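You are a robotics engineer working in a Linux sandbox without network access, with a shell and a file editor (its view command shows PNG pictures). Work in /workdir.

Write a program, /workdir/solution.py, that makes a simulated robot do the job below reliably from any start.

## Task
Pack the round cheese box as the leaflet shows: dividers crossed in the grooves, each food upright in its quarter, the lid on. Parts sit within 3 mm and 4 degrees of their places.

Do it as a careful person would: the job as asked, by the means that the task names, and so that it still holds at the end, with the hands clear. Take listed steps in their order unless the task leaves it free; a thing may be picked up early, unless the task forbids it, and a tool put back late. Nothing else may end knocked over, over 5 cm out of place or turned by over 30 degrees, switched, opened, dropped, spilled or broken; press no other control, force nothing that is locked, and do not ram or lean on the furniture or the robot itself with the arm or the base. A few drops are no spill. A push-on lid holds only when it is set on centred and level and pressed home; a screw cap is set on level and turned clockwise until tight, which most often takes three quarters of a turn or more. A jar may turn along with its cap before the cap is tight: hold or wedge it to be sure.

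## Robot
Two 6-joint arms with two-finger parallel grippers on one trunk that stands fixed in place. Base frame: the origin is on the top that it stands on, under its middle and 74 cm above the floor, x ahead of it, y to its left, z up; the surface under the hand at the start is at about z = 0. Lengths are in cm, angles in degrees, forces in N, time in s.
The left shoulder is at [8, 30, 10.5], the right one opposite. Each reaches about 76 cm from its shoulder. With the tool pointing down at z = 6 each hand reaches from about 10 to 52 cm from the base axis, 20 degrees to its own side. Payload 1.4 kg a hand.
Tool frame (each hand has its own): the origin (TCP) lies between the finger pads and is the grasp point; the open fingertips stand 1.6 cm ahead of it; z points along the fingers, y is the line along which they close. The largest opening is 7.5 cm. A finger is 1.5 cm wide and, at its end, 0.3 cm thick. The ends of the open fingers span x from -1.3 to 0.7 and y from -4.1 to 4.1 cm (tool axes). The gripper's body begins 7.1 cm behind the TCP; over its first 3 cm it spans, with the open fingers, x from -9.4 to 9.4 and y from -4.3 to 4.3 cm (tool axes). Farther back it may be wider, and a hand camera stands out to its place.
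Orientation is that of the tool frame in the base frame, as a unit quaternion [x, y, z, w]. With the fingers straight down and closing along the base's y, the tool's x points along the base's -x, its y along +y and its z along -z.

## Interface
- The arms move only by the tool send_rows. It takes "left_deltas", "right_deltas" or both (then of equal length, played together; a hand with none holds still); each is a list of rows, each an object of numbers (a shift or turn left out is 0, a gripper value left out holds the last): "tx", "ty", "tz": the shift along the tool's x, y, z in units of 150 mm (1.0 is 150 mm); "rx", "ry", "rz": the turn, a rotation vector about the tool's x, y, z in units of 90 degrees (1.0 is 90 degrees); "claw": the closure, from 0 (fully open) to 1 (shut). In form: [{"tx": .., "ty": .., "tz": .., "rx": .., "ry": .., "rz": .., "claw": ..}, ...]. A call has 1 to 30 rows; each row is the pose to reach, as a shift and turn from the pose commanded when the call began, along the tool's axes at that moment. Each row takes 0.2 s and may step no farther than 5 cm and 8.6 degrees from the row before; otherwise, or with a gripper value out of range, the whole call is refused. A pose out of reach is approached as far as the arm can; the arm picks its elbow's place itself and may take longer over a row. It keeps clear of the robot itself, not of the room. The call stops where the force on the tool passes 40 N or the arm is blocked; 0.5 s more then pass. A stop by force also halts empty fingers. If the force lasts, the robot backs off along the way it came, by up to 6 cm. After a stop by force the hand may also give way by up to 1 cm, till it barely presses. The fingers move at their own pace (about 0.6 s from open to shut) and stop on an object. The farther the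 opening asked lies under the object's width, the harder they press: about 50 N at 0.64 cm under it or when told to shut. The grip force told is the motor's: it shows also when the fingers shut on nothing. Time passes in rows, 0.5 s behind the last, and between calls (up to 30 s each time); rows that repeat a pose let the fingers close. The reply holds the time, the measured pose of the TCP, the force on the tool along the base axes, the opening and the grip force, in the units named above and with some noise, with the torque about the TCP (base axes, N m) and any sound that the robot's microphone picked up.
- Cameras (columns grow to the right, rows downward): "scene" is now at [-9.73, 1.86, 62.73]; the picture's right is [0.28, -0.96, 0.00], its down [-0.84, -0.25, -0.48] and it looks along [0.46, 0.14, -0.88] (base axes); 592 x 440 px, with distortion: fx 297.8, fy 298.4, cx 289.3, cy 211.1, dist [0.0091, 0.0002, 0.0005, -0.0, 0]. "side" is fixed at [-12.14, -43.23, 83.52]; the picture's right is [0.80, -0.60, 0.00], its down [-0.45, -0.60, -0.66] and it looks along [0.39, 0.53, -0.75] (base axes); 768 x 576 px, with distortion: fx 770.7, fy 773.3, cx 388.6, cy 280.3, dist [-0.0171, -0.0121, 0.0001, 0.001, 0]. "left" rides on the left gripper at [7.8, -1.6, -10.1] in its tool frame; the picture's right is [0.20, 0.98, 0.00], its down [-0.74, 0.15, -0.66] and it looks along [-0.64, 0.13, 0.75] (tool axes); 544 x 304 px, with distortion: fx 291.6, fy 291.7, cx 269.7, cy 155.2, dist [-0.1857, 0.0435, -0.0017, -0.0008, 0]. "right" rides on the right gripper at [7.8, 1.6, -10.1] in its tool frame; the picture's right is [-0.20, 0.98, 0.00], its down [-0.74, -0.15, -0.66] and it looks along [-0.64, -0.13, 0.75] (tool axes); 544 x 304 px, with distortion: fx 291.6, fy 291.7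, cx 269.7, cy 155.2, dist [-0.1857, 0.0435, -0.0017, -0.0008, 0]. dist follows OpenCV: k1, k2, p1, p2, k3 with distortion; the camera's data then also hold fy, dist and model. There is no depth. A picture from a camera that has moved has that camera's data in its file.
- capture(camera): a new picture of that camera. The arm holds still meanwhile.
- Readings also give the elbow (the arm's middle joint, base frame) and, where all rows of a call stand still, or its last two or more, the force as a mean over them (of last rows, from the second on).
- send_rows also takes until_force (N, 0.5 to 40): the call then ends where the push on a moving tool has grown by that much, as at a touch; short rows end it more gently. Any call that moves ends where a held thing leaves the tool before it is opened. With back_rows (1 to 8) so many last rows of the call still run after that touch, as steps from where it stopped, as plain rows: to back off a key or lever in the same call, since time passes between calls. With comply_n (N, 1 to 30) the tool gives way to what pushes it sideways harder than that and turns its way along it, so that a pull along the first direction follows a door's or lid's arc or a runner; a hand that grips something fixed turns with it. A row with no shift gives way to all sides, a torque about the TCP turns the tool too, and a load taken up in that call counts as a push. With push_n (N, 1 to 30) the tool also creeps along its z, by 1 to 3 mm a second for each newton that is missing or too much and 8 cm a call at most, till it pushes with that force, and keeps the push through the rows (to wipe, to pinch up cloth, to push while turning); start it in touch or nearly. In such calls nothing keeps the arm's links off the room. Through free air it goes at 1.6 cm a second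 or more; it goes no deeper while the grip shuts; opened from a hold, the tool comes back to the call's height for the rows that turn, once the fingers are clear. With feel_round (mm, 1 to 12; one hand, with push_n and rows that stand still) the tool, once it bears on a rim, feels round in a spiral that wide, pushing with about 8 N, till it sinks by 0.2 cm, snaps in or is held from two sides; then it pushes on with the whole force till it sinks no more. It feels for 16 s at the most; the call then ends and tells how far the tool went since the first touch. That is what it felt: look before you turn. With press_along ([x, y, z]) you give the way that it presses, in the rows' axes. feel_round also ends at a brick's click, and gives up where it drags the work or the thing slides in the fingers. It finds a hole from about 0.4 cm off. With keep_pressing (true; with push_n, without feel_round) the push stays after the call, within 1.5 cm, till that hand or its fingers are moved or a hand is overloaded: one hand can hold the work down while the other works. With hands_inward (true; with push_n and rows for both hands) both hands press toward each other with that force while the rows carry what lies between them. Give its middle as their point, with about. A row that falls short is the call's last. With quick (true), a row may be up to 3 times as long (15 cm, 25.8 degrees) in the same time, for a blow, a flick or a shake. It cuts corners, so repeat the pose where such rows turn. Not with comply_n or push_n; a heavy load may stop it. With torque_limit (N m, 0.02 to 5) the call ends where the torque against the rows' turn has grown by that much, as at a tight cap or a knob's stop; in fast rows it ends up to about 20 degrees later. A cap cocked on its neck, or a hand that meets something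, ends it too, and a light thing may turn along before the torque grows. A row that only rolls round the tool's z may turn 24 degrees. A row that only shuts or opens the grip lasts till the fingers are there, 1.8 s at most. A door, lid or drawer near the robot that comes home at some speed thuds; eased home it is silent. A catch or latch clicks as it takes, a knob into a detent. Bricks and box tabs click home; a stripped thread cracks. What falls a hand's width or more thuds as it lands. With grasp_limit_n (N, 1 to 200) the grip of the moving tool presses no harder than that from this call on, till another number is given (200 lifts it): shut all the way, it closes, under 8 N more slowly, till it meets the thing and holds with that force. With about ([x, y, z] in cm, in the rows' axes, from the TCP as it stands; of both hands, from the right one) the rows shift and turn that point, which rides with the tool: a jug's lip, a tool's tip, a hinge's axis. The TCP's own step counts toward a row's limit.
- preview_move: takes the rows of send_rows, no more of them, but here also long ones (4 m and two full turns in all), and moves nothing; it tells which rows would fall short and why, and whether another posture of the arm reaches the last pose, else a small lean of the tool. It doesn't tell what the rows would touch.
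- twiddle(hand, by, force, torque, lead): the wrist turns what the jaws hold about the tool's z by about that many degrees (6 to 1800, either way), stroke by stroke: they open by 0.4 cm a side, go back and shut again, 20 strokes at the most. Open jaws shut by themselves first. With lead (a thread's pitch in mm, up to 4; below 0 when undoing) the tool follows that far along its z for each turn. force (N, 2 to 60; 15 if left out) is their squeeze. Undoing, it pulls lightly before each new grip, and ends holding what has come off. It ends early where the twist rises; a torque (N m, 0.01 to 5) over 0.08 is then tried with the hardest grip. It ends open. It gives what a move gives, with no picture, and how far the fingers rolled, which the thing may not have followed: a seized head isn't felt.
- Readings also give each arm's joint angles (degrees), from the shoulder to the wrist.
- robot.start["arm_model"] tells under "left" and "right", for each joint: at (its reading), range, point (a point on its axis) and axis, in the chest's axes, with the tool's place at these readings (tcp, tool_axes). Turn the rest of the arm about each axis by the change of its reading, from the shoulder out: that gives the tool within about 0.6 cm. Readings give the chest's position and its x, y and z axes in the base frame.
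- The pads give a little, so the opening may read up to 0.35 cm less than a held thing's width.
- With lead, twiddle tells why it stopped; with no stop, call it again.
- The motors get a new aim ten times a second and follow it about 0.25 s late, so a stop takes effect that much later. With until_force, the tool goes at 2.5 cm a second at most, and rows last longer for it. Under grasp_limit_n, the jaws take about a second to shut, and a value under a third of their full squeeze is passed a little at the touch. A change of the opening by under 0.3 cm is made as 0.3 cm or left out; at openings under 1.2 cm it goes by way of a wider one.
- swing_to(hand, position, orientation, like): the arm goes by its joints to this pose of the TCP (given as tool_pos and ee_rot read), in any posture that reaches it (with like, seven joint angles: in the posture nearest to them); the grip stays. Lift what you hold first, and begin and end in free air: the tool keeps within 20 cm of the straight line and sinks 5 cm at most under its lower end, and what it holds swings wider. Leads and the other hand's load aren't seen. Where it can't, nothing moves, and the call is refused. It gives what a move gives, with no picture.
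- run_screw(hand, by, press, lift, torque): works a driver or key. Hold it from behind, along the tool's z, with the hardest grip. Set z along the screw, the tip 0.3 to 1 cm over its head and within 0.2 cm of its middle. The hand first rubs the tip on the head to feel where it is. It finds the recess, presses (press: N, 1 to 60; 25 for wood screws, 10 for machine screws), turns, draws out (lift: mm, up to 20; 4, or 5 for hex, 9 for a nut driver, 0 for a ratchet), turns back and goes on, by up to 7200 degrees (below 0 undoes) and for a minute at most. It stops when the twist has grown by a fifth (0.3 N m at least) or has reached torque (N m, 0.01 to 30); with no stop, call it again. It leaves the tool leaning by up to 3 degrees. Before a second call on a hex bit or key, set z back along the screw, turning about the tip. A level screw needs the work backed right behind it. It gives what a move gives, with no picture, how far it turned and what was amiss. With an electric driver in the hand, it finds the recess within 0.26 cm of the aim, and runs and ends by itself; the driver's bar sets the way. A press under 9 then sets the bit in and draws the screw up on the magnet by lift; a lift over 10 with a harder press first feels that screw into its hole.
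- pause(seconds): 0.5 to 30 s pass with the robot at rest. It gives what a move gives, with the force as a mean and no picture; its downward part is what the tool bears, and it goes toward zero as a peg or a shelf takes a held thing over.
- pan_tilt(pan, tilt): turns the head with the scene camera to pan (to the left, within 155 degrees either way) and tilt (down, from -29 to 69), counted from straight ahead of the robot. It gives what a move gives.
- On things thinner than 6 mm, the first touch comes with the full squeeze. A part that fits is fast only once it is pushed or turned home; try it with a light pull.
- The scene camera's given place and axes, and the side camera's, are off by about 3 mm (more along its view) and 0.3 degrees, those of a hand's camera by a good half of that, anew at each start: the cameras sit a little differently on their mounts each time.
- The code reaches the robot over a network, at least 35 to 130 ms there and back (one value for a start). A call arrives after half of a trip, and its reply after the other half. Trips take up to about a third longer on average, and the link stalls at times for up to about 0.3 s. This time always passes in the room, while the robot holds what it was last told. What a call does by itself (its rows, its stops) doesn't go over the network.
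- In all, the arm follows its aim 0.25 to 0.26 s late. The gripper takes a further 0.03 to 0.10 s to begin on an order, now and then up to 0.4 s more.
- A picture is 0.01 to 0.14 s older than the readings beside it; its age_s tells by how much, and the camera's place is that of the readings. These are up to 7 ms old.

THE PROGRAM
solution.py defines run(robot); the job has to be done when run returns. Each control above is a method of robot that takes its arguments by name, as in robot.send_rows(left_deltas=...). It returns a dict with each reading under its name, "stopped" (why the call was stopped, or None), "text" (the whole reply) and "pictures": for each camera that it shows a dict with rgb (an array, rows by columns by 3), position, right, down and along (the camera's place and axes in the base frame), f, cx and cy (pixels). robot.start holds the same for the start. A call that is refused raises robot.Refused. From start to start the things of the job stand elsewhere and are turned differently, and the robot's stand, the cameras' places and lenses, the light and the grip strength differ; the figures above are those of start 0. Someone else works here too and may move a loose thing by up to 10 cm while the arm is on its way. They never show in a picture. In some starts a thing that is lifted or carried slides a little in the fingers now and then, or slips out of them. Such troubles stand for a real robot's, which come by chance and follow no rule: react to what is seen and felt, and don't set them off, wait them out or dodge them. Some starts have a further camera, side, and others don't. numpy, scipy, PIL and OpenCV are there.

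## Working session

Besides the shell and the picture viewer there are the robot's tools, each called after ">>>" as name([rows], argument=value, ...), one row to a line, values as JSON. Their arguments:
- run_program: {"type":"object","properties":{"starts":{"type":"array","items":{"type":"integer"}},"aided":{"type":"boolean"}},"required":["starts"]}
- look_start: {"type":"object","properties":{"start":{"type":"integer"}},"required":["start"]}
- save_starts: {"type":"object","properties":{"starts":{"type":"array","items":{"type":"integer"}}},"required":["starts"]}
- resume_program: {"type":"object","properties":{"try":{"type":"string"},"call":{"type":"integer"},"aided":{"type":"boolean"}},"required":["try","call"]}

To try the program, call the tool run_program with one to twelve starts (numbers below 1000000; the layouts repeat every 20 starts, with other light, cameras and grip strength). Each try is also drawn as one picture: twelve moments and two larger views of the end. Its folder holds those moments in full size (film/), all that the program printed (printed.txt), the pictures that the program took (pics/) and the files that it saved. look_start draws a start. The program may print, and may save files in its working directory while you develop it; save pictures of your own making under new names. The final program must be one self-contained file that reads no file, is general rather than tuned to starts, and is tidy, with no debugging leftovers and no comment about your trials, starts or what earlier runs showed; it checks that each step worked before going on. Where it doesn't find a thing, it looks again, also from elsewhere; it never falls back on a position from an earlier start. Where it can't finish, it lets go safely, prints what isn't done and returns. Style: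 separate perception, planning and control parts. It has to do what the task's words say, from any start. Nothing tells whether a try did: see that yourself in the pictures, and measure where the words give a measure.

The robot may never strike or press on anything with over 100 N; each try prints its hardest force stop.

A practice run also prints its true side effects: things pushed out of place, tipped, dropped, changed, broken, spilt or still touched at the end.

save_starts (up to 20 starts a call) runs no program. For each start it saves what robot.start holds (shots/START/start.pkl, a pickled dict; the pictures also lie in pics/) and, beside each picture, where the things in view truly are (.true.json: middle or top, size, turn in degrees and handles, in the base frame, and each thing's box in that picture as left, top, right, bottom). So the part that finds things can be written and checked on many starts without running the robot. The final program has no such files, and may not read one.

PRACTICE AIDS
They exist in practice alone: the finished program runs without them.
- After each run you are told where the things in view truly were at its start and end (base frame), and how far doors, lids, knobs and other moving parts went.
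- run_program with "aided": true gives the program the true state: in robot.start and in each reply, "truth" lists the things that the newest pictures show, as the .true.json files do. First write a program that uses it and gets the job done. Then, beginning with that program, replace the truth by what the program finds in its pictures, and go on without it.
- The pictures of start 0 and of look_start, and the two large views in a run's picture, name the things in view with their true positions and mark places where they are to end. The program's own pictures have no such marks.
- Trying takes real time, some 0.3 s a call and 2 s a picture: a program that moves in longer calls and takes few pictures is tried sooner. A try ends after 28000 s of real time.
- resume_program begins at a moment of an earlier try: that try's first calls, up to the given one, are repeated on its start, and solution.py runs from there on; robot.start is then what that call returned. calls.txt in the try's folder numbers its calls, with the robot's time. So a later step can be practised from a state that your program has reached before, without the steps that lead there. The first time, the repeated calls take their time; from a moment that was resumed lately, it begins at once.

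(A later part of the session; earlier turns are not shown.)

```bash
cd /workdir; mkdir -p dev; cat > dev/list.py <<'E'
import json,pickle,glob
for s in range(20):
    d=pickle.load(open(f'shots/{s}/start.pkl','rb'))
    th={}
    for c in d['pictures']:
        t=json.load(open(f'shots/{s}/pics/000_{c}.true.json'))
        for i,x in enumerate(t['things']):
            th[(x['name'],tuple(x['centre']))]=x
    print('---',s,list(d['pictures']),d['head pan, tilt'],d['pictures']['scene']['position'],d['left_tool_pos'],d['right_tool_pos'], d['chest position'])
    for k,x in th.items(): print('   ',x['name'],x['centre'],x['size'],x['yaw'],x['tilt'],x['foot_top_z'], {a:b for a,b in x.items() if a not in('name','centre','size','yaw','tilt','foot_top_z','box')} or '')
E
python3 dev/list.py
```

```text
--- 0 ['scene', 'right', 'left', 'side'] [16.5, 61.1] [-9.73  1.86 62.73] [39.46, 29.67, 11.76] [39.63, -29.68, 12.21] [0.02, 0.02, 10.5]
    round cheese box [28.3, 14.6, 2.8] [17.4, 17.4, 5.6] -62.0 0 [0.0, 5.6] 
    notched divider [35.5, -11.7, 2.6] [16.4, 0.4, 4.4] -90.0 0 [0.4, 4.8] 
    notched divider [40.0, -11.7, 2.6] [16.4, 0.4, 4.4] -90.0 180 [0.4, 4.8] 
    waxed cheddar truckle [19.3, -16.6, 2.3] [4.6, 4.6, 3.8] -90.0 0 [0.4, 4.2] 
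    cracker stack [19.3, -6.6, 2.5] [4.3, 4.3, 4.1] -90.0 0 [0.4, 4.5] 
    herb goat cheese [28.0, -16.6, 2.2] [4.2, 4.2, 3.6] -90.0 0 [0.4, 4.0] 
    fig chutney jar [28.0, -6.6, 2.6] [4.2, 4.2, 4.3] -90.0 0 [0.4, 4.7] 
    round box lid [29.3, 42.5, 2.4] [18.4, 18.4, 4.0] -91.0 0 [0.4, 4.4] 
    lid tray [29.3, 42.5, 0.6] [22.0, 28.0, 1.1] -91.0 0 [0.0, 1.1] 
    picnic cheese box leaflet [56.8, 14.6, 13.3] [42.0, 19.3, 26.5] -93.0 0 [0.0, 26.5] 
    picnic tray [28.8, -11.6, 1.0] [22.0, 28.0, 2.0] -90.0 0 [0.0, 2.0] 
--- 1 ['scene', 'right', 'left', 'side'] [9.4, 49.8] [-8.38  1.27 64.14] [39.42, 29.63, 11.7] [39.69, -29.69, 12.15] [-0.01, -0.01, 10.49]
    round cheese box [31.4, 9.9, 2.8] [17.4, 17.4, 5.6] -83.0 0 [0.0, 5.6] 
    notched divider [39.0, -14.5, 2.6] [16.4, 0.4, 4.4] -74.0 0 [0.4, 4.8] 
    notched divider [43.3, -13.3, 2.6] [16.4, 0.4, 4.4] -74.0 180 [0.4, 4.8] 
    waxed cheddar truckle [24.9, -23.9, 2.3] [4.6, 4.6, 3.8] -74.0 0 [0.4, 4.2] 
    cracker stack [22.1, -14.3, 2.5] [4.3, 4.3, 4.1] -74.0 0 [0.4, 4.5] 
    herb goat cheese [33.2, -21.4, 2.2] [4.2, 4.2, 3.6] -74.0 0 [0.4, 4.0] 
    fig chutney jar [30.4, -11.8, 2.6] [4.2, 4.2, 4.3] -74.0 0 [0.4, 4.7] 
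    round box lid [34.7, 37.0, 2.4] [18.4, 18.4, 4.0] -89.0 0 [0.4, 4.4] 
    lid tray [34.7, 37.0, 0.6] [22.0, 28.0, 1.1] -89.0 0 [0.0, 1.1] 
    picnic tray [32.6, -16.4, 1.0] [22.0, 28.0, 2.0] -74.0 0 [0.0, 2.0] 
    picnic cheese box leaflet [61.4, 10.8, 13.3] [42.0, 19.3, 26.5] -93.0 0 [0.0, 26.5] 
--- 2 ['scene', 'right', 'left', 'side'] [27.1, 56.9] [-9.76  3.2  63.23] [39.63, 29.62, 11.05] [39.8, -29.65, 12.12] [-0.01, -0.0, 10.52]
    round cheese box [27.7, 15.6, 2.8] [17.4, 17.4, 5.6] -87.0 0 [0.0, 5.6] 
    notched divider [35.5, -12.6, 2.6] [16.4, 0.4, 4.4] -89.0 0 [0.4, 4.8] 
    notched divider [40.0, -12.5, 2.6] [16.4, 0.4, 4.4] -89.0 180 [0.4, 4.8] 
    waxed cheddar truckle [19.4, -17.8, 2.3] [4.6, 4.6, 3.8] -89.0 0 [0.4, 4.2] 
    cracker stack [19.3, -7.8, 2.5] [4.3, 4.3, 4.1] -89.0 0 [0.4, 4.5] 
    herb goat cheese [28.1, -17.7, 2.2] [4.2, 4.2, 3.6] -89.0 0 [0.4, 4.0] 
    fig chutney jar [28.0, -7.7, 2.6] [4.2, 4.2, 4.3] -89.0 0 [0.4, 4.7] 
    round box lid [28.6, 40.5, 2.4] [18.4, 18.4, 4.0] -93.0 0 [0.4, 4.4] 
    lid tray [28.6, 40.5, 0.6] [22.0, 28.0, 1.1] -93.0 0 [0.0, 1.1] 
    picnic cheese box leaflet [54.8, 13.1, 13.3] [42.0, 19.3, 26.5] -91.0 0 [0.0, 26.5] 
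    picnic tray [28.8, -12.6, 1.0] [22.0, 28.0, 2.0] -89.0 0 [0.0, 2.0] 
--- 3 ['scene', 'right', 'left', 'side'] [7.8, 57.1] [-9.08  0.95 63.2 ] [39.55, 29.67, 11.65] [39.68, -29.64, 12.19] [-0.0, 0.0, 10.49]
    round cheese box [30.7, 10.2, 2.8] [17.4, 17.4, 5.6] -94.0 0 [0.0, 5.6] 
    notched divider [39.7, -17.1, 2.6] [16.4, 0.4, 4.4] -91.0 0 [0.4, 4.8] 
    notched divider [44.2, -17.2, 2.6] [16.4, 0.4, 4.4] -91.0 180 [0.4, 4.8] 
    waxed cheddar truckle [23.4, -21.8, 2.3] [4.6, 4.6, 3.8] -91.0 0 [0.4, 4.2] 
    cracker stack [23.6, -11.8, 2.5] [4.3, 4.3, 4.1] -91.0 0 [0.4, 4.5] 
    herb goat cheese [32.1, -22.0, 2.2] [4.2, 4.2, 3.6] -91.0 0 [0.4, 4.0] 
    fig chutney jar [32.3, -12.0, 2.6] [4.2, 4.2, 4.3] -91.0 0 [0.4, 4.7] 
    round box lid [33.1, 34.8, 2.4] [18.4, 18.4, 4.0] -88.0 0 [0.4, 4.4] 
    lid tray [33.1, 34.8, 0.6] [22.0, 28.0, 1.1] -88.0 0 [0.0, 1.1] 
    picnic tray [33.0, -17.0, 1.0] [22.0, 28.0, 2.0] -91.0 0 [0.0, 2.0] 
    picnic cheese box leaflet [59.8, 11.6, 13.3] [42.0, 19.3, 26.5] -90.0 0 [0.0, 26.5] 
--- 4 ['scene', 'right', 'left', 'side'] [13.8, 63.8] [-9.97  1.49 62.43] [39.63, 29.67, 11.71] [39.68, -29.68, 12.19] [-0.01, 0.0, 10.49]
    round cheese box [27.4, 16.6, 2.8] [17.4, 17.4, 5.6] -97.0 0 [0.0, 5.6] 
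    notched divider [34.2, -12.2, 2.6] [16.4, 0.4, 4.4] -93.0 0 [0.4, 4.8] 
    notched divider [38.7, -12.4, 2.6] [16.4, 0.4, 4.4] -93.0 180 [0.4, 4.8] 
    waxed cheddar truckle [17.7, -16.4, 2.3] [4.6, 4.6, 3.8] -93.0 0 [0.4, 4.2] 
    cracker stack [18.2, -6.5, 2.5] [4.3, 4.3, 4.1] -93.0 0 [0.4, 4.5] 
    herb goat cheese [26.4, -16.9, 2.2] [4.2, 4.2, 3.6] -93.0 0 [0.4, 4.0] 
    fig chutney jar [26.9, -6.9, 2.6] [4.2, 4.2, 4.3] -93.0 0 [0.4, 4.7] 
    round box lid [28.0, 41.8, 2.4] [18.4, 18.4, 4.0] -89.0 0 [0.4, 4.4] 
    lid tray [28.0, 41.8, 0.6] [22.0, 28.0, 1.1] -89.0 0 [0.0, 1.1] 
    picnic cheese box leaflet [55.9, 14.3, 13.3] [42.0, 19.3, 26.5] -92.0 0 [0.0, 26.5] 
    picnic tray [27.5, -11.9, 1.0] [22.0, 28.0, 2.0] -93.0 0 [0.0, 2.0] 
--- 5 ['scene', 'right', 'left', 'side'] [11.0, 53.7] [-8.79  1.4  63.62] [39.69, 29.73, 11.66] [39.79, -29.64, 12.16] [-0.01, 0.0, 10.48]
    round cheese box [33.3, 9.4, 2.8] [17.4, 17.4, 5.6] -100.0 0 [0.0, 5.6] 
    notched divider [40.2, -14.5, 2.6] [16.4, 0.4, 4.4] -85.0 0 [0.4, 4.8] 
    notched divider [44.6, -14.1, 2.6] [16.4, 0.4, 4.4] -85.0 180 [0.4, 4.8] 
    waxed cheddar truckle [24.4, -20.8, 2.3] [4.6, 4.6, 3.8] -85.0 0 [0.4, 4.2] 
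    cracker stack [23.6, -10.8, 2.5] [4.3, 4.3, 4.1] -85.0 0 [0.4, 4.5] 
    herb goat cheese [33.1, -20.1, 2.2] [4.2, 4.2, 3.6] -85.0 0 [0.4, 4.0] 
    fig chutney jar [32.3, -10.1, 2.6] [4.2, 4.2, 4.3] -85.0 0 [0.4, 4.7] 
    round box lid [33.3, 36.2, 2.4] [18.4, 18.4, 4.0] -95.0 0 [0.4, 4.4] 
    lid tray [33.3, 36.2, 0.6] [22.0, 28.0, 1.1] -95.0 0 [0.0, 1.1] 
    picnic tray [33.5, -15.0, 1.0] [22.0, 28.0, 2.0] -85.0 0 [0.0, 2.0] 
    picnic cheese box leaflet [61.9, 10.2, 13.3] [42.0, 19.3, 26.5] -91.0 0 [0.0, 26.5] 
--- 6 ['scene', 'right', 'left', 'side'] [6.8, 64.3] [-9.88  0.72 62.38] [39.79, 29.63, 11.94] [39.65, -29.63, 12.22] [-0.0, -0.0, 10.51]
    round cheese box [30.4, 9.6, 2.8] [17.4, 17.4, 5.6] -90.0 0 [0.0, 5.6] 
    notched divider [39.9, -16.2, 2.6] [16.4, 0.4, 4.4] -90.0 0 [0.4, 4.8] 
    notched divider [44.4, -16.2, 2.6] [16.4, 0.4, 4.4] -90.0 180 [0.4, 4.8] 
    waxed cheddar truckle [23.7, -21.4, 2.3] [4.6, 4.6, 3.8] -90.0 0 [0.4, 4.2] 
    cracker stack [23.6, -11.4, 2.5] [4.3, 4.3, 4.1] -90.0 0 [0.4, 4.5] 
    herb goat cheese [32.4, -21.3, 2.2] [4.2, 4.2, 3.6] -90.0 0 [0.4, 4.0] 
    fig chutney jar [32.3, -11.3, 2.6] [4.2, 4.2, 4.3] -90.0 0 [0.4, 4.7] 
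    round box lid [33.1, 34.3, 2.4] [18.4, 18.4, 4.0] -84.0 0 [0.4, 4.4] 
    lid tray [33.1, 34.3, 0.6] [22.0, 28.0, 1.1] -84.0 0 [0.0, 1.1] 
    picnic tray [33.2, -16.3, 1.0] [22.0, 28.0, 2.0] -90.0 0 [0.0, 2.0] 
    picnic cheese box leaflet [60.6, 10.1, 13.3] [42.0, 19.3, 26.5] -93.0 0 [0.0, 26.5] 
--- 7 ['scene', 'right', 'left', 'side'] [43.4, 55.4] [-10.79   4.92  63.41] [39.42, 29.65, 11.73] [39.84, -29.66, 12.17] [-0.02, -0.01, 10.51]
    round cheese box [27.7, 30.7, 2.8] [17.4, 17.4, 5.6] -101.0 0 [0.0, 5.6] 
    notched divider [34.2, 6.4, 2.6] [16.4, 0.4, 4.4] -92.0 0 [0.4, 4.8] 
    notched divider [38.7, 6.3, 2.6] [16.4, 0.4, 4.4] -92.0 180 [0.4, 4.8] 
    waxed cheddar truckle [17.9, 1.9, 2.3] [4.6, 4.6, 3.8] -92.0 0 [0.4, 4.2] 
    cracker stack [18.1, 11.9, 2.5] [4.3, 4.3, 4.1] -92.0 0 [0.4, 4.5] 
    herb goat cheese [26.5, 1.6, 2.2] [4.2, 4.2, 3.6] -92.0 0 [0.4, 4.0] 
    fig chutney jar [26.8, 11.6, 2.6] [4.2, 4.2, 4.3] -92.0 0 [0.4, 4.7] 
    round box lid [29.0, 54.7, 2.4] [18.4, 18.4, 4.0] -86.0 0 [0.4, 4.4] 
    picnic cheese box leaflet [54.7, 27.9, 13.3] [42.0, 19.3, 26.5] -91.0 0 [0.0, 26.5] 
    picnic tray [27.5, 6.6, 1.0] [22.0, 28.0, 2.0] -92.0 0 [0.0, 2.0] 
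    lid tray [29.0, 54.7, 0.6] [22.0, 28.0, 1.1] -86.0 0 [0.0, 1.1] 
--- 8 ['scene', 'right', 'left', 'side'] [11.3, 62.3] [-9.73  1.25 62.59] [39.63, 29.68, 11.6] [39.8, -29.64, 12.13] [0.02, 0.01, 10.5]
    round cheese box [30.8, 10.0, 2.8] [17.4, 17.4, 5.6] -81.0 0 [0.0, 5.6] 
    notched divider [39.5, -17.8, 2.6] [16.4, 0.4, 4.4] -92.0 0 [0.4, 4.8] 
    notched divider [44.0, -18.0, 2.6] [16.4, 0.4, 4.4] -92.0 180 [0.4, 4.8] 
    waxed cheddar truckle [23.1, -22.1, 2.3] [4.6, 4.6, 3.8] -92.0 0 [0.4, 4.2] 
    cracker stack [23.5, -12.1, 2.5] [4.3, 4.3, 4.1] -92.0 0 [0.4, 4.5] 
    herb goat cheese [31.8, -22.5, 2.2] [4.2, 4.2, 3.6] -92.0 0 [0.4, 4.0] 
    fig chutney jar [32.2, -12.5, 2.6] [4.2, 4.2, 4.3] -92.0 0 [0.4, 4.7] 
    round box lid [33.3, 36.3, 2.4] [18.4, 18.4, 4.0] -100.0 0 [0.4, 4.4] 
    lid tray [33.3, 36.3, 0.6] [22.0, 28.0, 1.1] -100.0 0 [0.0, 1.1] 
    picnic tray [32.8, -17.5, 1.0] [22.0, 28.0, 2.0] -92.0 0 [0.0, 2.0] 
    picnic cheese box leaflet [60.4, 10.6, 13.3] [42.0, 19.3, 26.5] -87.0 0 [0.0, 26.5] 
--- 9 ['scene', 'right', 'left', 'side'] [5.8, 59.4] [-9.3   0.68 62.93] [39.59, 29.66, 11.76] [39.69, -29.7, 12.22] [-0.0, 0.01, 10.5]
    round cheese box [31.6, 11.7, 2.8] [17.4, 17.4, 5.6] -99.0 0 [0.0, 5.6] 
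    notched divider [40.0, -18.6, 2.6] [16.4, 0.4, 4.4] -99.0 0 [0.4, 4.8] 
    notched divider [44.5, -19.2, 2.6] [16.4, 0.4, 4.4] -99.0 180 [0.4, 4.8] 
    waxed cheddar truckle [23.3, -21.1, 2.3] [4.6, 4.6, 3.8] -99.0 0 [0.4, 4.2] 
    cracker stack [24.7, -11.2, 2.5] [4.3, 4.3, 4.1] -99.0 0 [0.4, 4.5] 
    herb goat cheese [31.9, -22.4, 2.2] [4.2, 4.2, 3.6] -99.0 0 [0.4, 4.0] 
    fig chutney jar [33.3, -12.5, 2.6] [4.2, 4.2, 4.3] -99.0 0 [0.4, 4.7] 
    round box lid [33.9, 35.0, 2.4] [18.4, 18.4, 4.0] -89.0 0 [0.4, 4.4] 
    lid tray [33.9, 35.0, 0.6] [22.0, 28.0, 1.1] -89.0 0 [0.0, 1.1] 
    picnic tray [33.4, -17.6, 1.0] [22.0, 28.0, 2.0] -99.0 0 [0.0, 2.0] 
    picnic cheese box leaflet [59.1, 10.0, 13.3] [42.0, 19.3, 26.5] -90.0 0 [0.0, 26.5] 
--- 10 ['scene', 'right', 'left', 'side'] [15.4, 64.6] [-10.1    1.63  62.34] [39.71, 29.68, 11.72] [39.79, -29.66, 12.18] [0.01, -0.0, 10.52]
    round cheese box [30.4, 10.7, 2.8] [17.4, 17.4, 5.6] -68.0 0 [0.0, 5.6] 
    notched divider [39.8, -17.1, 2.6] [16.4, 0.4, 4.4] -97.0 0 [0.4, 4.8] 
    notched divider [44.2, -17.7, 2.6] [16.4, 0.4, 4.4] -97.0 180 [0.4, 4.8] 
    waxed cheddar truckle [23.1, -20.1, 2.3] [4.6, 4.6, 3.8] -97.0 0 [0.4, 4.2] 
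    cracker stack [24.3, -10.2, 2.5] [4.3, 4.3, 4.1] -97.0 0 [0.4, 4.5] 
    herb goat cheese [31.7, -21.2, 2.2] [4.2, 4.2, 3.6] -97.0 0 [0.4, 4.0] 
    fig chutney jar [32.9, -11.3, 2.6] [4.2, 4.2, 4.3] -97.0 0 [0.4, 4.7] 
    round box lid [34.3, 36.8, 2.4] [18.4, 18.4, 4.0] -93.0 0 [0.4, 4.4] 
    lid tray [34.3, 36.8, 0.6] [22.0, 28.0, 1.1] -93.0 0 [0.0, 1.1] 
    picnic tray [33.1, -16.3, 1.0] [22.0, 28.0, 2.0] -97.0 0 [0.0, 2.0] 
    picnic cheese box leaflet [60.9, 9.7, 13.3] [42.0, 19.3, 26.5] -88.0 0 [0.0, 26.5] 
--- 11 ['scene', 'right', 'left', 'side'] [14.1, 55.2] [-9.03  1.75 63.43] [39.85, 29.72, 11.66] [39.7, -29.67, 12.23] [-0.01, 0.01, 10.49]
    round cheese box [27.5, 17.1, 2.8] [17.4, 17.4, 5.6] -94.0 0 [0.0, 5.6] 
    notched divider [35.0, -10.9, 2.6] [16.4, 0.4, 4.4] -88.0 0 [0.4, 4.8] 
    notched divider [39.5, -10.7, 2.6] [16.4, 0.4, 4.4] -88.0 180 [0.4, 4.8] 
    waxed cheddar truckle [19.0, -16.6, 2.3] [4.6, 4.6, 3.8] -88.0 0 [0.4, 4.2] 
    cracker stack [18.6, -6.6, 2.5] [4.3, 4.3, 4.1] -88.0 0 [0.4, 4.5] 
    herb goat cheese [27.7, -16.2, 2.2] [4.2, 4.2, 3.6] -88.0 0 [0.4, 4.0] 
    fig chutney jar [27.3, -6.2, 2.6] [4.2, 4.2, 4.3] -88.0 0 [0.4, 4.7] 
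    round box lid [28.0, 39.9, 2.4] [18.4, 18.4, 4.0] -87.0 0 [0.4, 4.4] 
    lid tray [28.0, 39.9, 0.6] [22.0, 28.0, 1.1] -87.0 0 [0.0, 1.1] 
    picnic cheese box leaflet [55.3, 16.1, 13.3] [42.0, 19.3, 26.5] -86.0 0 [0.0, 26.5] 
    picnic tray [28.3, -11.2, 1.0] [22.0, 28.0, 2.0] -88.0 0 [0.0, 2.0] 
--- 12 ['scene', 'right', 'left', 'side'] [26.2, 56.8] [-9.71  3.1  63.23] [38.77, 22.11, 11.91] [39.77, -29.66, 12.17] [-0.0, -0.01, 10.49]
    round cheese box [23.2, 29.5, 2.8] [17.4, 17.4, 5.6] -85.0 0 [0.0, 5.6] 
    notched divider [31.0, 2.9, 2.6] [16.4, 0.4, 4.4] -88.0 0 [0.4, 4.8] 
    notched divider [35.5, 3.1, 2.6] [16.4, 0.4, 4.4] -88.0 180 [0.4, 4.8] 
    waxed cheddar truckle [15.0, -2.7, 2.3] [4.6, 4.6, 3.8] -88.0 0 [0.4, 4.2] 
    cracker stack [14.6, 7.3, 2.5] [4.3, 4.3, 4.1] -88.0 0 [0.4, 4.5] 
    herb goat cheese [23.7, -2.4, 2.2] [4.2, 4.2, 3.6] -88.0 0 [0.4, 4.0] 
    fig chutney jar [23.3, 7.6, 2.6] [4.2, 4.2, 4.3] -88.0 0 [0.4, 4.7] 
    round box lid [23.1, 56.5, 2.4] [18.4, 18.4, 4.0] -84.0 0 [0.4, 4.4] 
    picnic cheese box leaflet [49.1, 30.0, 13.3] [42.0, 19.3, 26.5] -90.0 0 [0.0, 26.5] 
    picnic tray [24.3, 2.7, 1.0] [22.0, 28.0, 2.0] -88.0 0 [0.0, 2.0] 
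    lid tray [23.1, 56.5, 0.6] [22.0, 28.0, 1.1] -84.0 0 [0.0, 1.1] 
--- 13 ['scene', 'right', 'left', 'side'] [23.5, 66.2] [-10.57   2.36  62.17] [39.64, 29.66, 12.84] [39.79, -29.69, 12.81] [0.02, -0.0, 10.48]
    round cheese box [22.2, 20.4, 2.8] [17.4, 17.4, 5.6] -84.0 0 [0.0, 5.6] 
    notched divider [29.2, -7.4, 2.6] [16.4, 0.4, 4.4] -105.0 0 [0.4, 4.8] 
    notched divider [33.6, -8.5, 2.6] [16.4, 0.4, 4.4] -105.0 180 [0.4, 4.8] 
    waxed cheddar truckle [12.3, -8.1, 2.3] [4.6, 4.6, 3.8] -105.0 0 [0.4, 4.2] 
    cracker stack [14.8, 1.6, 2.5] [4.3, 4.3, 4.1] -105.0 0 [0.4, 4.5] 
    herb goat cheese [20.7, -10.3, 2.2] [4.2, 4.2, 3.6] -105.0 0 [0.4, 4.0] 
    fig chutney jar [23.2, -0.6, 2.6] [4.2, 4.2, 4.3] -105.0 0 [0.4, 4.7] 
    round box lid [24.1, 46.4, 2.4] [18.4, 18.4, 4.0] -87.0 0 [0.4, 4.4] 
    picnic cheese box leaflet [50.5, 20.1, 13.3] [42.0, 19.3, 26.5] -92.0 0 [0.0, 26.5] 
    lid tray [24.1, 46.4, 0.6] [22.0, 28.0, 1.1] -87.0 0 [0.0, 1.1] 
    picnic tray [22.7, -5.7, 1.0] [22.0, 28.0, 2.0] -105.0 0 [0.0, 2.0] 
--- 14 ['scene', 'right', 'left', 'side'] [13.4, 56.3] [-9.12  1.64 63.29] [39.62, 29.67, 11.72] [39.7, -29.65, 12.23] [0.0, 0.0, 10.49]
    round cheese box [28.1, 14.9, 2.8] [17.4, 17.4, 5.6] -97.0 0 [0.0, 5.6] 
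    notched divider [36.8, -10.5, 2.6] [16.4, 0.4, 4.4] -90.0 0 [0.4, 4.8] 
    notched divider [41.3, -10.5, 2.6] [16.4, 0.4, 4.4] -90.0 180 [0.4, 4.8] 
    waxed cheddar truckle [20.6, -15.5, 2.3] [4.6, 4.6, 3.8] -90.0 0 [0.4, 4.2] 
    cracker stack [20.6, -5.5, 2.5] [4.3, 4.3, 4.1] -90.0 0 [0.4, 4.5] 
    herb goat cheese [29.3, -15.5, 2.2] [4.2, 4.2, 3.6] -90.0 0 [0.4, 4.0] 
    fig chutney jar [29.3, -5.5, 2.6] [4.2, 4.2, 4.3] -90.0 0 [0.4, 4.7] 
    round box lid [28.2, 39.8, 2.4] [18.4, 18.4, 4.0] -87.0 0 [0.4, 4.4] 
    lid tray [28.2, 39.8, 0.6] [22.0, 28.0, 1.1] -87.0 0 [0.0, 1.1] 
    picnic cheese box leaflet [57.0, 13.6, 13.3] [42.0, 19.3, 26.5] -88.0 0 [0.0, 26.5] 
    picnic tray [30.1, -10.5, 1.0] [22.0, 28.0, 2.0] -90.0 0 [0.0, 2.0] 
--- 15 ['scene', 'right', 'left', 'side'] [21.0, 51.1] [-8.91  2.72 63.97] [39.66, 29.69, 12.16] [39.63, -29.64, 12.21] [0.02, 0.02, 10.5]
    round cheese box [33.4, 11.7, 2.8] [17.4, 17.4, 5.6] -100.0 0 [0.0, 5.6] 
    notched divider [40.5, -14.5, 2.6] [16.4, 0.4, 4.4] -90.0 0 [0.4, 4.8] 
    notched divider [45.0, -14.5, 2.6] [16.4, 0.4, 4.4] -90.0 180 [0.4, 4.8] 
    waxed cheddar truckle [24.3, -19.6, 2.3] [4.6, 4.6, 3.8] -90.0 0 [0.4, 4.2] 
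    cracker stack [24.3, -9.6, 2.5] [4.3, 4.3, 4.1] -90.0 0 [0.4, 4.5] 
    herb goat cheese [33.0, -19.6, 2.2] [4.2, 4.2, 3.6] -90.0 0 [0.4, 4.0] 
    fig chutney jar [33.0, -9.6, 2.6] [4.2, 4.2, 4.3] -90.0 0 [0.4, 4.7] 
    round box lid [33.4, 36.6, 2.4] [18.4, 18.4, 4.0] -95.0 0 [0.4, 4.4] 
    lid tray [33.4, 36.6, 0.6] [22.0, 28.0, 1.1] -95.0 0 [0.0, 1.1] 
    picnic tray [33.8, -14.6, 1.0] [22.0, 28.0, 2.0] -90.0 0 [0.0, 2.0] 
    picnic cheese box leaflet [60.7, 10.5, 13.3] [42.0, 19.3, 26.5] -86.0 0 [0.0, 26.5] 
--- 16 ['scene', 'right', 'left', 'side'] [21.1, 57.8] [-9.55  2.49 63.11] [39.75, 29.68, 11.22] [39.62, -29.63, 12.2] [0.0, -0.0, 10.51]
    round cheese box [31.2, 10.3, 2.8] [17.4, 17.4, 5.6] -85.0 0 [0.0, 5.6] 
    notched divider [39.8, -14.9, 2.6] [16.4, 0.4, 4.4] -90.0 0 [0.4, 4.8] 
    notched divider [44.3, -14.9, 2.6] [16.4, 0.4, 4.4] -90.0 180 [0.4, 4.8] 
    waxed cheddar truckle [23.6, -19.8, 2.3] [4.6, 4.6, 3.8] -90.0 0 [0.4, 4.2] 
    cracker stack [23.7, -9.8, 2.5] [4.3, 4.3, 4.1] -90.0 0 [0.4, 4.5] 
    herb goat cheese [32.3, -19.8, 2.2] [4.2, 4.2, 3.6] -90.0 0 [0.4, 4.0] 
    fig chutney jar [32.4, -9.8, 2.6] [4.2, 4.2, 4.3] -90.0 0 [0.4, 4.7] 
    round box lid [35.1, 35.5, 2.4] [18.4, 18.4, 4.0] -90.0 0 [0.4, 4.4] 
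    lid tray [35.1, 35.5, 0.6] [22.0, 28.0, 1.1] -90.0 0 [0.0, 1.1] 
    picnic tray [33.1, -14.8, 1.0] [22.0, 28.0, 2.0] -90.0 0 [0.0, 2.0] 
    picnic cheese box leaflet [59.9, 9.7, 13.3] [42.0, 19.3, 26.5] -90.0 0 [0.0, 26.5] 
--- 17 ['scene', 'right', 'left', 'side'] [10.5, 56.4] [-9.05  1.28 63.29] [39.81, 29.71, 12.37] [39.79, -29.66, 12.19] [-0.01, -0.0, 10.51]
    round cheese box [31.0, 10.8, 2.8] [17.4, 17.4, 5.6] -88.0 0 [0.0, 5.6] 
    notched divider [40.7, -17.6, 2.6] [16.4, 0.4, 4.4] -94.0 0 [0.4, 4.8] 
    notched divider [45.2, -17.8, 2.6] [16.4, 0.4, 4.4] -94.0 180 [0.4, 4.8] 
    waxed cheddar truckle [24.2, -21.5, 2.3] [4.6, 4.6, 3.8] -94.0 0 [0.4, 4.2] 
    cracker stack [24.9, -11.5, 2.5] [4.3, 4.3, 4.1] -94.0 0 [0.4, 4.5] 
    herb goat cheese [32.9, -22.1, 2.2] [4.2, 4.2, 3.6] -94.0 0 [0.4, 4.0] 
    fig chutney jar [33.5, -12.1, 2.6] [4.2, 4.2, 4.3] -94.0 0 [0.4, 4.7] 
    round box lid [33.7, 34.3, 2.4] [18.4, 18.4, 4.0] -96.0 0 [0.4, 4.4] 
    lid tray [33.7, 34.3, 0.6] [22.0, 28.0, 1.1] -96.0 0 [0.0, 1.1] 
    picnic tray [34.0, -17.1, 1.0] [22.0, 28.0, 2.0] -94.0 0 [0.0, 2.0] 
    picnic cheese box leaflet [61.0, 8.8, 13.3] [42.0, 19.3, 26.5] -94.0 0 [0.0, 26.5] 
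--- 18 ['scene', 'right', 'left', 'side'] [33.2, 59.2] [-10.34   3.71  62.96] [39.75, 29.65, 11.27] [39.67, -29.67, 12.21] [-0.01, -0.0, 10.49]
    round cheese box [27.3, 20.9, 2.8] [17.4, 17.4, 5.6] -101.0 0 [0.0, 5.6] 
    notched divider [34.9, -4.4, 2.6] [16.4, 0.4, 4.4] -89.0 0 [0.4, 4.8] 
    notched divider [39.4, -4.3, 2.6] [16.4, 0.4, 4.4] -89.0 180 [0.4, 4.8] 
    waxed cheddar truckle [18.8, -9.8, 2.3] [4.6, 4.6, 3.8] -89.0 0 [0.4, 4.2] 
    cracker stack [18.6, 0.2, 2.5] [4.3, 4.3, 4.1] -89.0 0 [0.4, 4.5] 
    herb goat cheese [27.5, -9.6, 2.2] [4.2, 4.2, 3.6] -89.0 0 [0.4, 4.0] 
    fig chutney jar [27.3, 0.4, 2.6] [4.2, 4.2, 4.3] -89.0 0 [0.4, 4.7] 
    round box lid [28.9, 47.3, 2.4] [18.4, 18.4, 4.0] -88.0 0 [0.4, 4.4] 
    picnic cheese box leaflet [55.2, 19.8, 13.3] [42.0, 19.3, 26.5] -90.0 0 [0.0, 26.5] 
    lid tray [28.9, 47.3, 0.6] [22.0, 28.0, 1.1] -88.0 0 [0.0, 1.1] 
    picnic tray [28.2, -4.6, 1.0] [22.0, 28.0, 2.0] -89.0 0 [0.0, 2.0] 
--- 19 ['scene', 'right', 'left', 'side'] [28.4, 66.0] [-10.77   2.83  62.2 ] [39.68, 29.67, 11.67] [39.71, -29.68, 12.19] [0.0, -0.01, 10.5]
    round cheese box [25.5, 29.5, 2.8] [17.4, 17.4, 5.6] -95.0 0 [0.0, 5.6] 
    notched divider [35.7, 6.5, 2.6] [16.4, 0.4, 4.4] -91.0 0 [0.4, 4.8] 
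    notched divider [40.1, 6.4, 2.6] [16.4, 0.4, 4.4] -91.0 180 [0.4, 4.8] 
    waxed cheddar truckle [19.3, 1.9, 2.3] [4.6, 4.6, 3.8] -91.0 0 [0.4, 4.2] 
    cracker stack [19.6, 11.9, 2.5] [4.3, 4.3, 4.1] -91.0 0 [0.4, 4.5] 
    herb goat cheese [28.0, 1.7, 2.2] [4.2, 4.2, 3.6] -91.0 0 [0.4, 4.0] 
    fig chutney jar [28.3, 11.7, 2.6] [4.2, 4.2, 4.3] -91.0 0 [0.4, 4.7] 
    round box lid [28.5, 55.3, 2.4] [18.4, 18.4, 4.0] -98.0 0 [0.4, 4.4] 
    picnic cheese box leaflet [57.1, 31.4, 13.3] [42.0, 19.3, 26.5] -88.0 0 [0.0, 26.5] 
    picnic tray [29.0, 6.7, 1.0] [22.0, 28.0, 2.0] -91.0 0 [0.0, 2.0] 
    lid tray [28.5, 55.3, 0.6] [22.0, 28.0, 1.1] -98.0 0 [0.0, 1.1] 
```

```bash
cd /workdir; cat > dev/mont.py <<'E'
import sys,cv2,numpy as np
def mont(files,cols,out,scale=1.0,labels=None):
    ims=[cv2.imread(f) if isinstance(f,str) else f for f in files]
    ims=[cv2.resize(i,None,fx=scale,fy=scale,interpolation=cv2.INTER_CUBIC if scale>1 else cv2.INTER_AREA) for i in ims]
    h=max(i.shape[0] for i in ims);w=max(i.shape[1] for i in ims)
    rows=(len(ims)+cols-1)//cols
    M=np.zeros((rows*h,cols*w,3),np.uint8)
    for k,i in enumerate(ims):
        i=i.copy()
        if labels: cv2.putText(i,str(labels[k]),(4,16),0,0.55,(0,255,255),1,cv2.LINE_AA)
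        M[k//cols*h:k//cols*h+i.shape[0],k%cols*w:k%cols*w+i.shape[1]]=i
    cv2.imwrite(out,M)
if __name__=='__main__':
    out=sys.argv[1];cols=int(sys.argv[2]);sc=float(sys.argv[3])
    mont(sys.argv[4:],cols,out,sc,[f.split('/')[-1] for f in sys.argv[4:]])
E
python3 -c "
import sys; sys.path.insert(0,'dev')
from mont import *
mont([f'shots/{s}/pics/000_scene.png' for s in range(9)],3,'dev/m0.png',1,list(range(9)))
mont([f'shots/{s}/pics/000_scene.png' for s in range(9,20)],3,'dev/m1.png',1,list(range(9,20)))
im=cv2.imread('shots/0/pics/000_side.png')
cv2.imwrite('dev/z.png',cv2.resize(im[0:360,300:720],None,fx=3.5,fy=3.5,interpolation=cv2.INTER_CUBIC))
"
```

```text
(no output)
```

View /workdir/dev/m0.png

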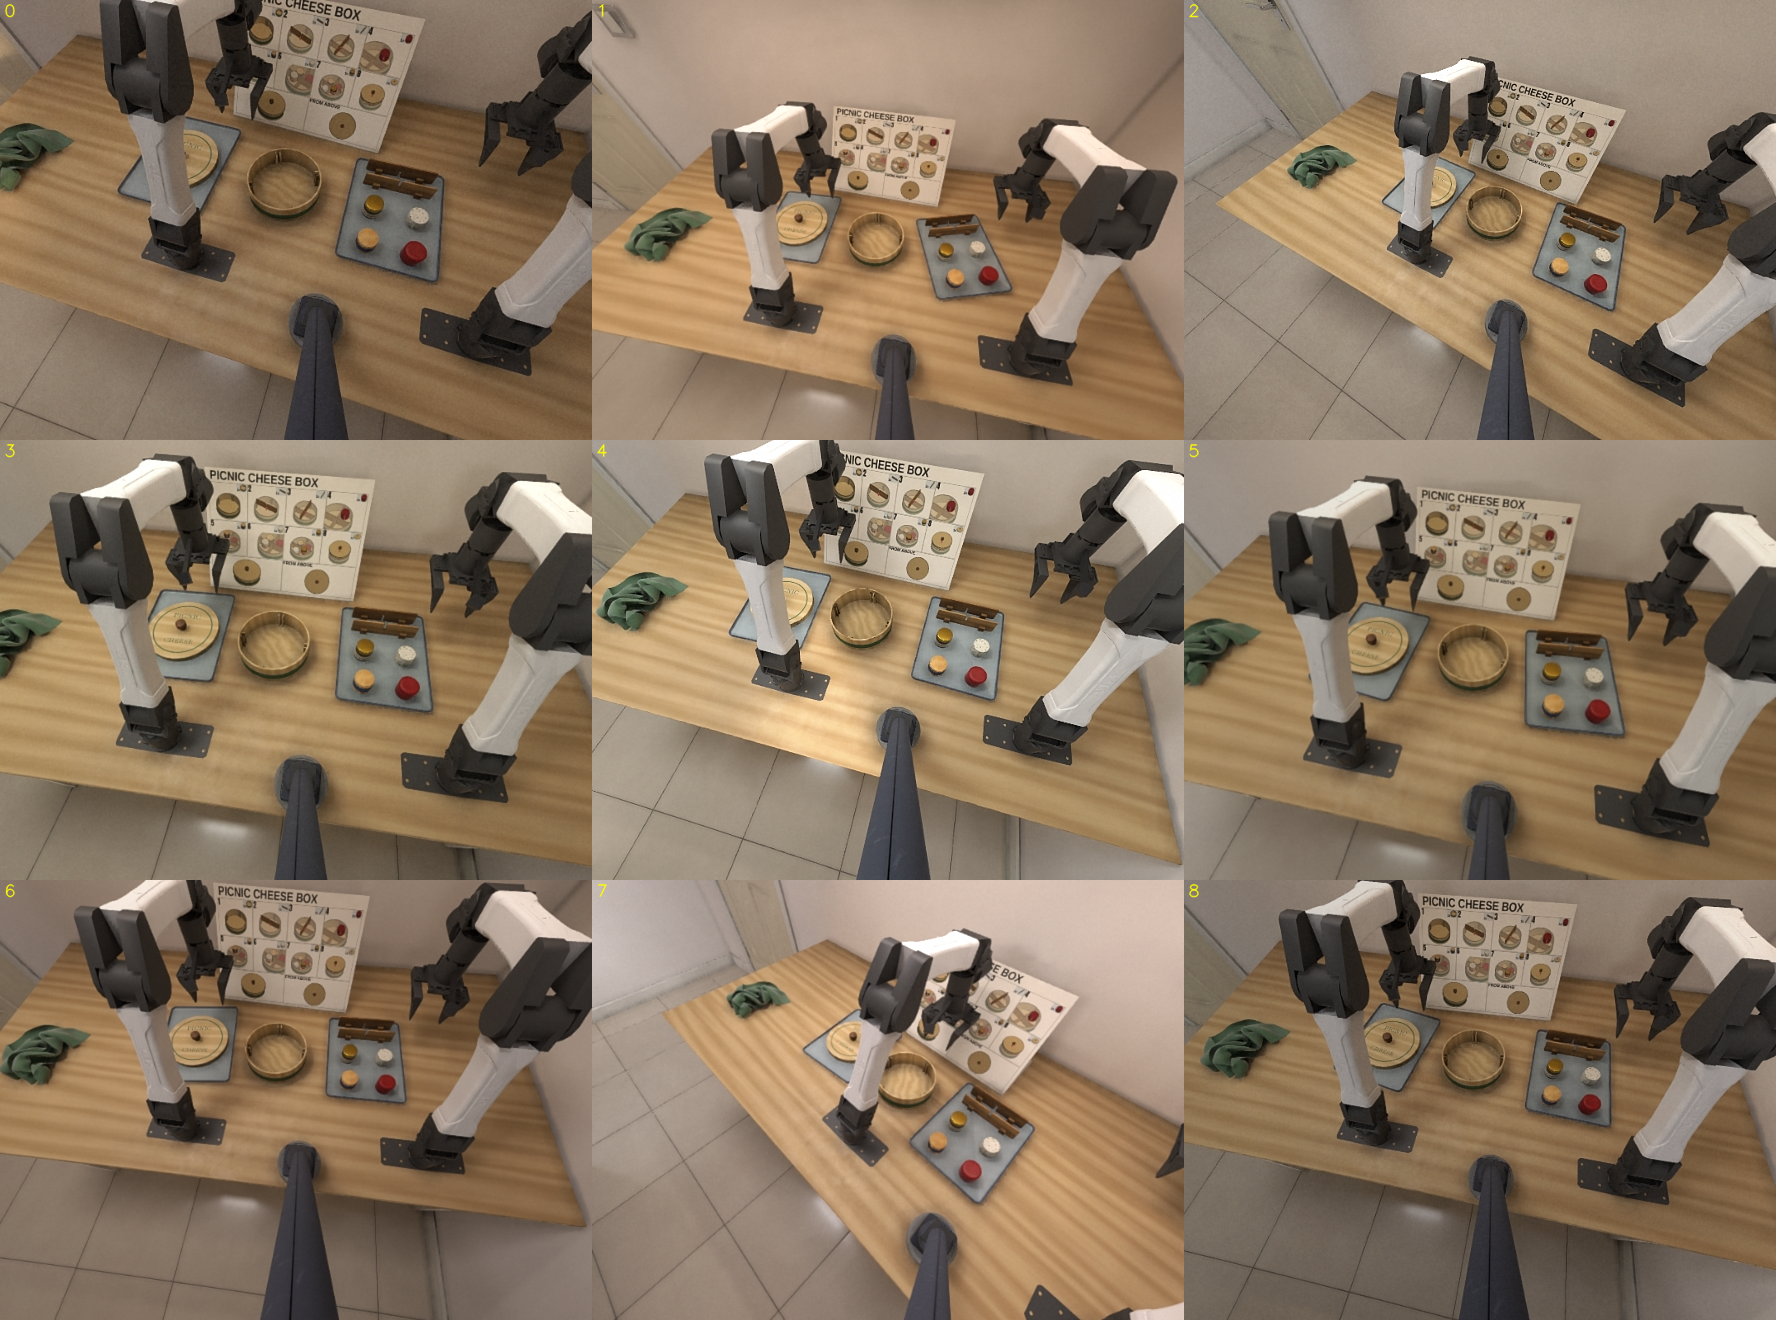

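View /workdir/dev/z.png

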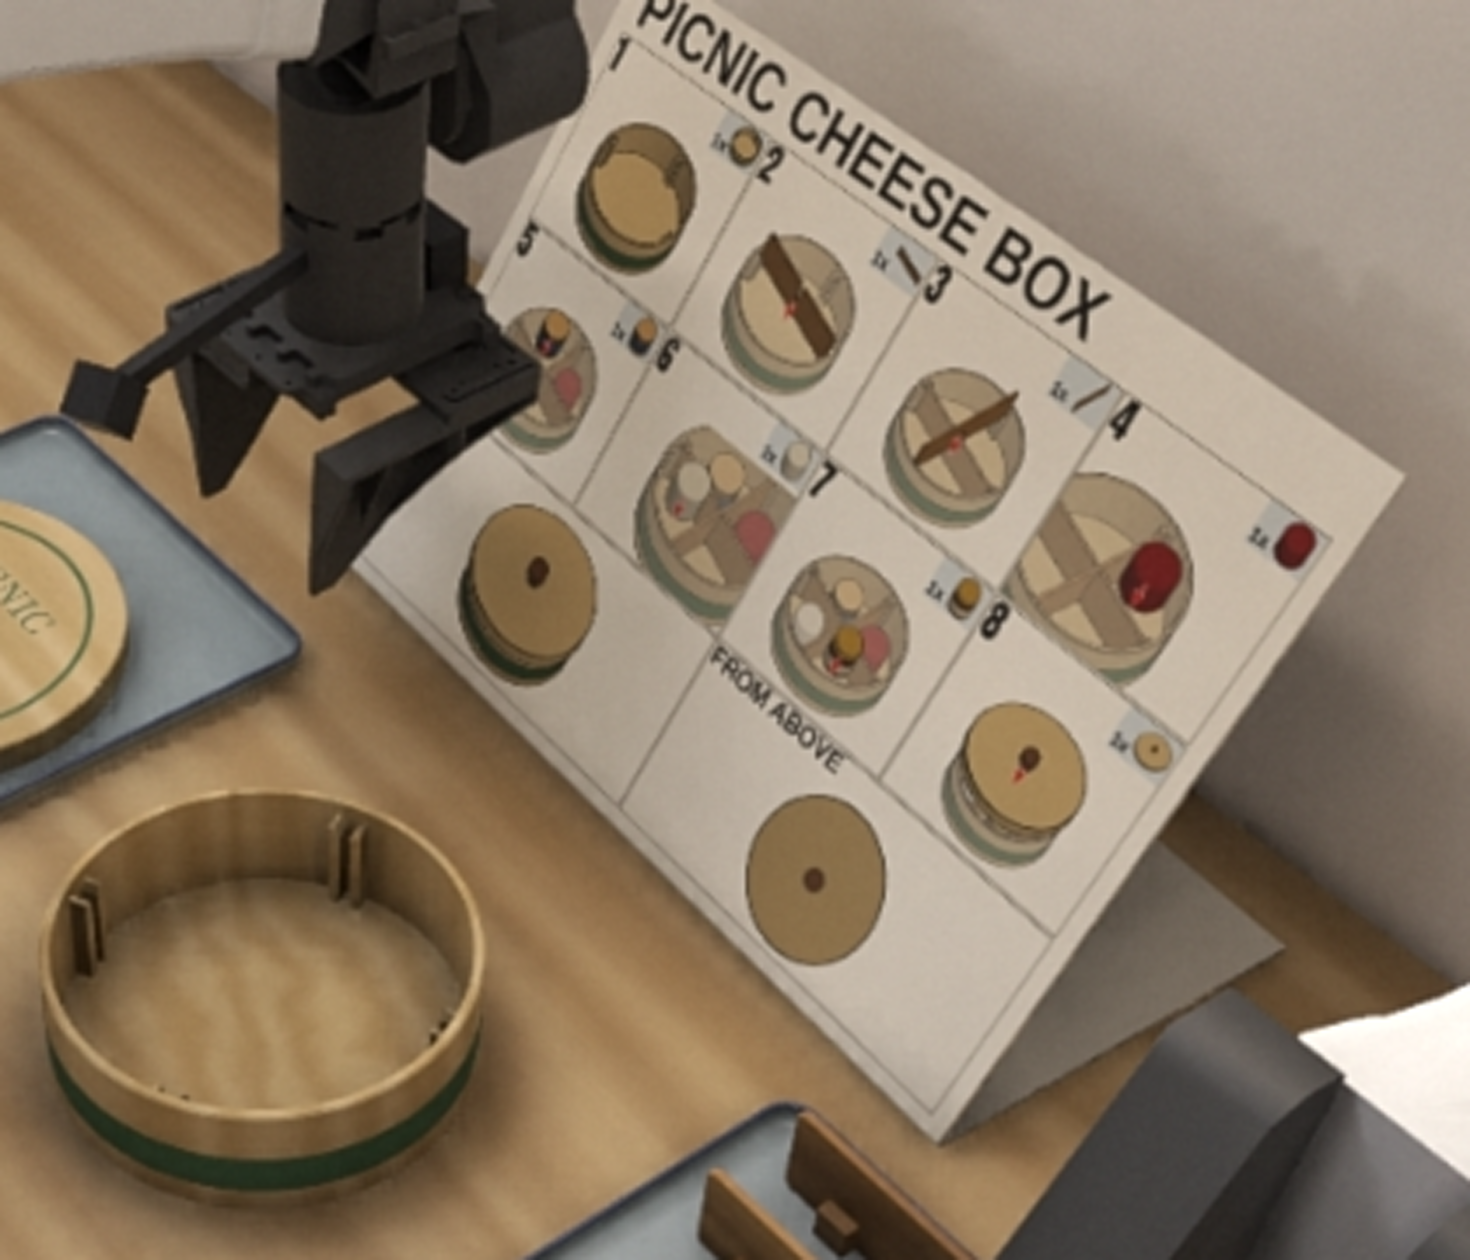

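```bash
cd /workdir; cat > dev/common.py <<'E'
import json,pickle,numpy as np,cv2
def load(s):
    d=pickle.load(open(f'/workdir/shots/{s}/start.pkl','rb'))
    th={}
    for c in d['pictures']:
        for x in json.load(open(f'/workdir/shots/{s}/pics/000_{c}.true.json'))['things']:
            n=x['name']
            if n=='notched divider': n+=' A' if x['tilt']<90 else ' B'
            th[n]=x
    return d,th
def proj(p,P):
    P=np.asarray(P,float)
    R=np.array([p['right'],p['down'],p['along']])
    q=(P-np.array(p['position']))@R.T
    x=q[...,0]/q[...,2];y=q[...,1]/q[...,2]
    k1,k2,p1,p2,k3=p['dist']
    r2=x*x+y*y;k=1+k1*r2+k2*r2*r2+k3*r2**3
    xd=x*k+2*p1*x*y+p2*(r2+2*x*x);yd=y*k+p1*(r2+2*y*y)+2*p2*x*y
    return np.stack([xd*p['f']+p['cx'],yd*p['fy']+p['cy']],-1)
def warp(p,O,U,V,w,h):
    g=np.array(O)+np.arange(w)[None,:,None]*np.array(U)+np.arange(h)[:,None,None]*np.array(V)
    uv=proj(p,g).astype(np.float32)
    return cv2.remap(p['rgb'],uv[...,0],uv[...,1],cv2.INTER_CUBIC)
E
cat > dev/leaf.py <<'E'
from common import *
from mont import mont
ims=[]
for s in range(20):
    d,th=load(s)
    L=th['picnic cheese box leaflet'];a=np.radians(L['yaw'])
    u=np.array([np.cos(a),np.sin(a),0]);n=np.array([-u[1],u[0],0])
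    c=np.array(L['centre']);c[2]=0
    bot=c-n*9.65;top=c+n*5.0+[0,0,26.5]
    v=(bot-top);ln=np.linalg.norm(v);v/=ln
    k=0.07
    im=warp(d['pictures']['side'],top-u*22-v*1,u*k,v*k,int(44/k),int(32/k))
    ims.append(im[...,::-1])
    print(s,d['pictures']['side']['position'],d['pictures']['side']['f'],d['pictures']['scene']['f'],d['pictures']['left']['f'],d['pictures']['right']['f'],d['pictures']['left']['rgb'].shape)
mont(ims[:9],3,'m0.png',1,range(9))
mont(ims[9:],3,'m1.png',1,range(9,20))
E
cd dev; python3 leaf.py
```

```text
0 [-12.14 -43.23  83.52] 770.7 297.8 291.6 291.6 (304, 544, 3)
1 [-12.11 -25.58  89.93] 656.7 230.3 291.6 291.6 (304, 544, 3)
2 [-20.65 -45.75  77.59] 770.7 225.7 291.6 291.6 (304, 544, 3)
3 [-7.96 47.33 88.72] 597.6 293.1 291.6 291.6 (304, 544, 3)
4 [27.   85.7  69.74] 622.5 247.5 291.6 291.6 (304, 544, 3)
5 [-11.69 -27.71  88.39] 708.9 294.7 291.6 291.6 (304, 544, 3)
6 [-13.42 -41.22  78.28] 770.7 245.6 291.6 291.6 (304, 544, 3)
7 [ 20.35 163.08 110.87] 770.7 255.5 291.6 291.6 (304, 544, 3)
8 [-18.67 -37.87  79.5 ] 770.7 255.1 291.6 291.6 (304, 544, 3)
9 [-43.83 124.28 110.83] 770.7 269.8 291.6 291.6 (304, 544, 3)
10 [-18.9   70.33  62.43] 676.8 277.5 291.6 291.6 (304, 544, 3)
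11 [-15.51 -40.08  85.08] 770.7 280.9 291.6 291.6 (304, 544, 3)
12 [-42.68  75.21  78.04] 756.6 274.6 291.6 291.6 (304, 544, 3)
13 [-11.32  25.37 109.57] 770.7 276.8 291.6 291.6 (304, 544, 3)
14 [-16.4  -39.3   83.26] 770.7 256.6 291.6 291.6 (304, 544, 3)
15 [ 23.68 150.2   96.39] 770.7 285.7 291.6 291.6 (304, 544, 3)
16 [-10.33  67.85  69.77] 641.2 226.5 291.6 291.6 (304, 544, 3)
17 [-25.27 -37.77  72.51] 770.7 314.6 291.6 291.6 (304, 544, 3)
18 [-12.43 -36.66  91.22] 770.7 240.5 291.6 291.6 (304, 544, 3)
19 [ 16.07 103.05  65.1 ] 716.3 241.7 291.6 291.6 (304, 544, 3)
```

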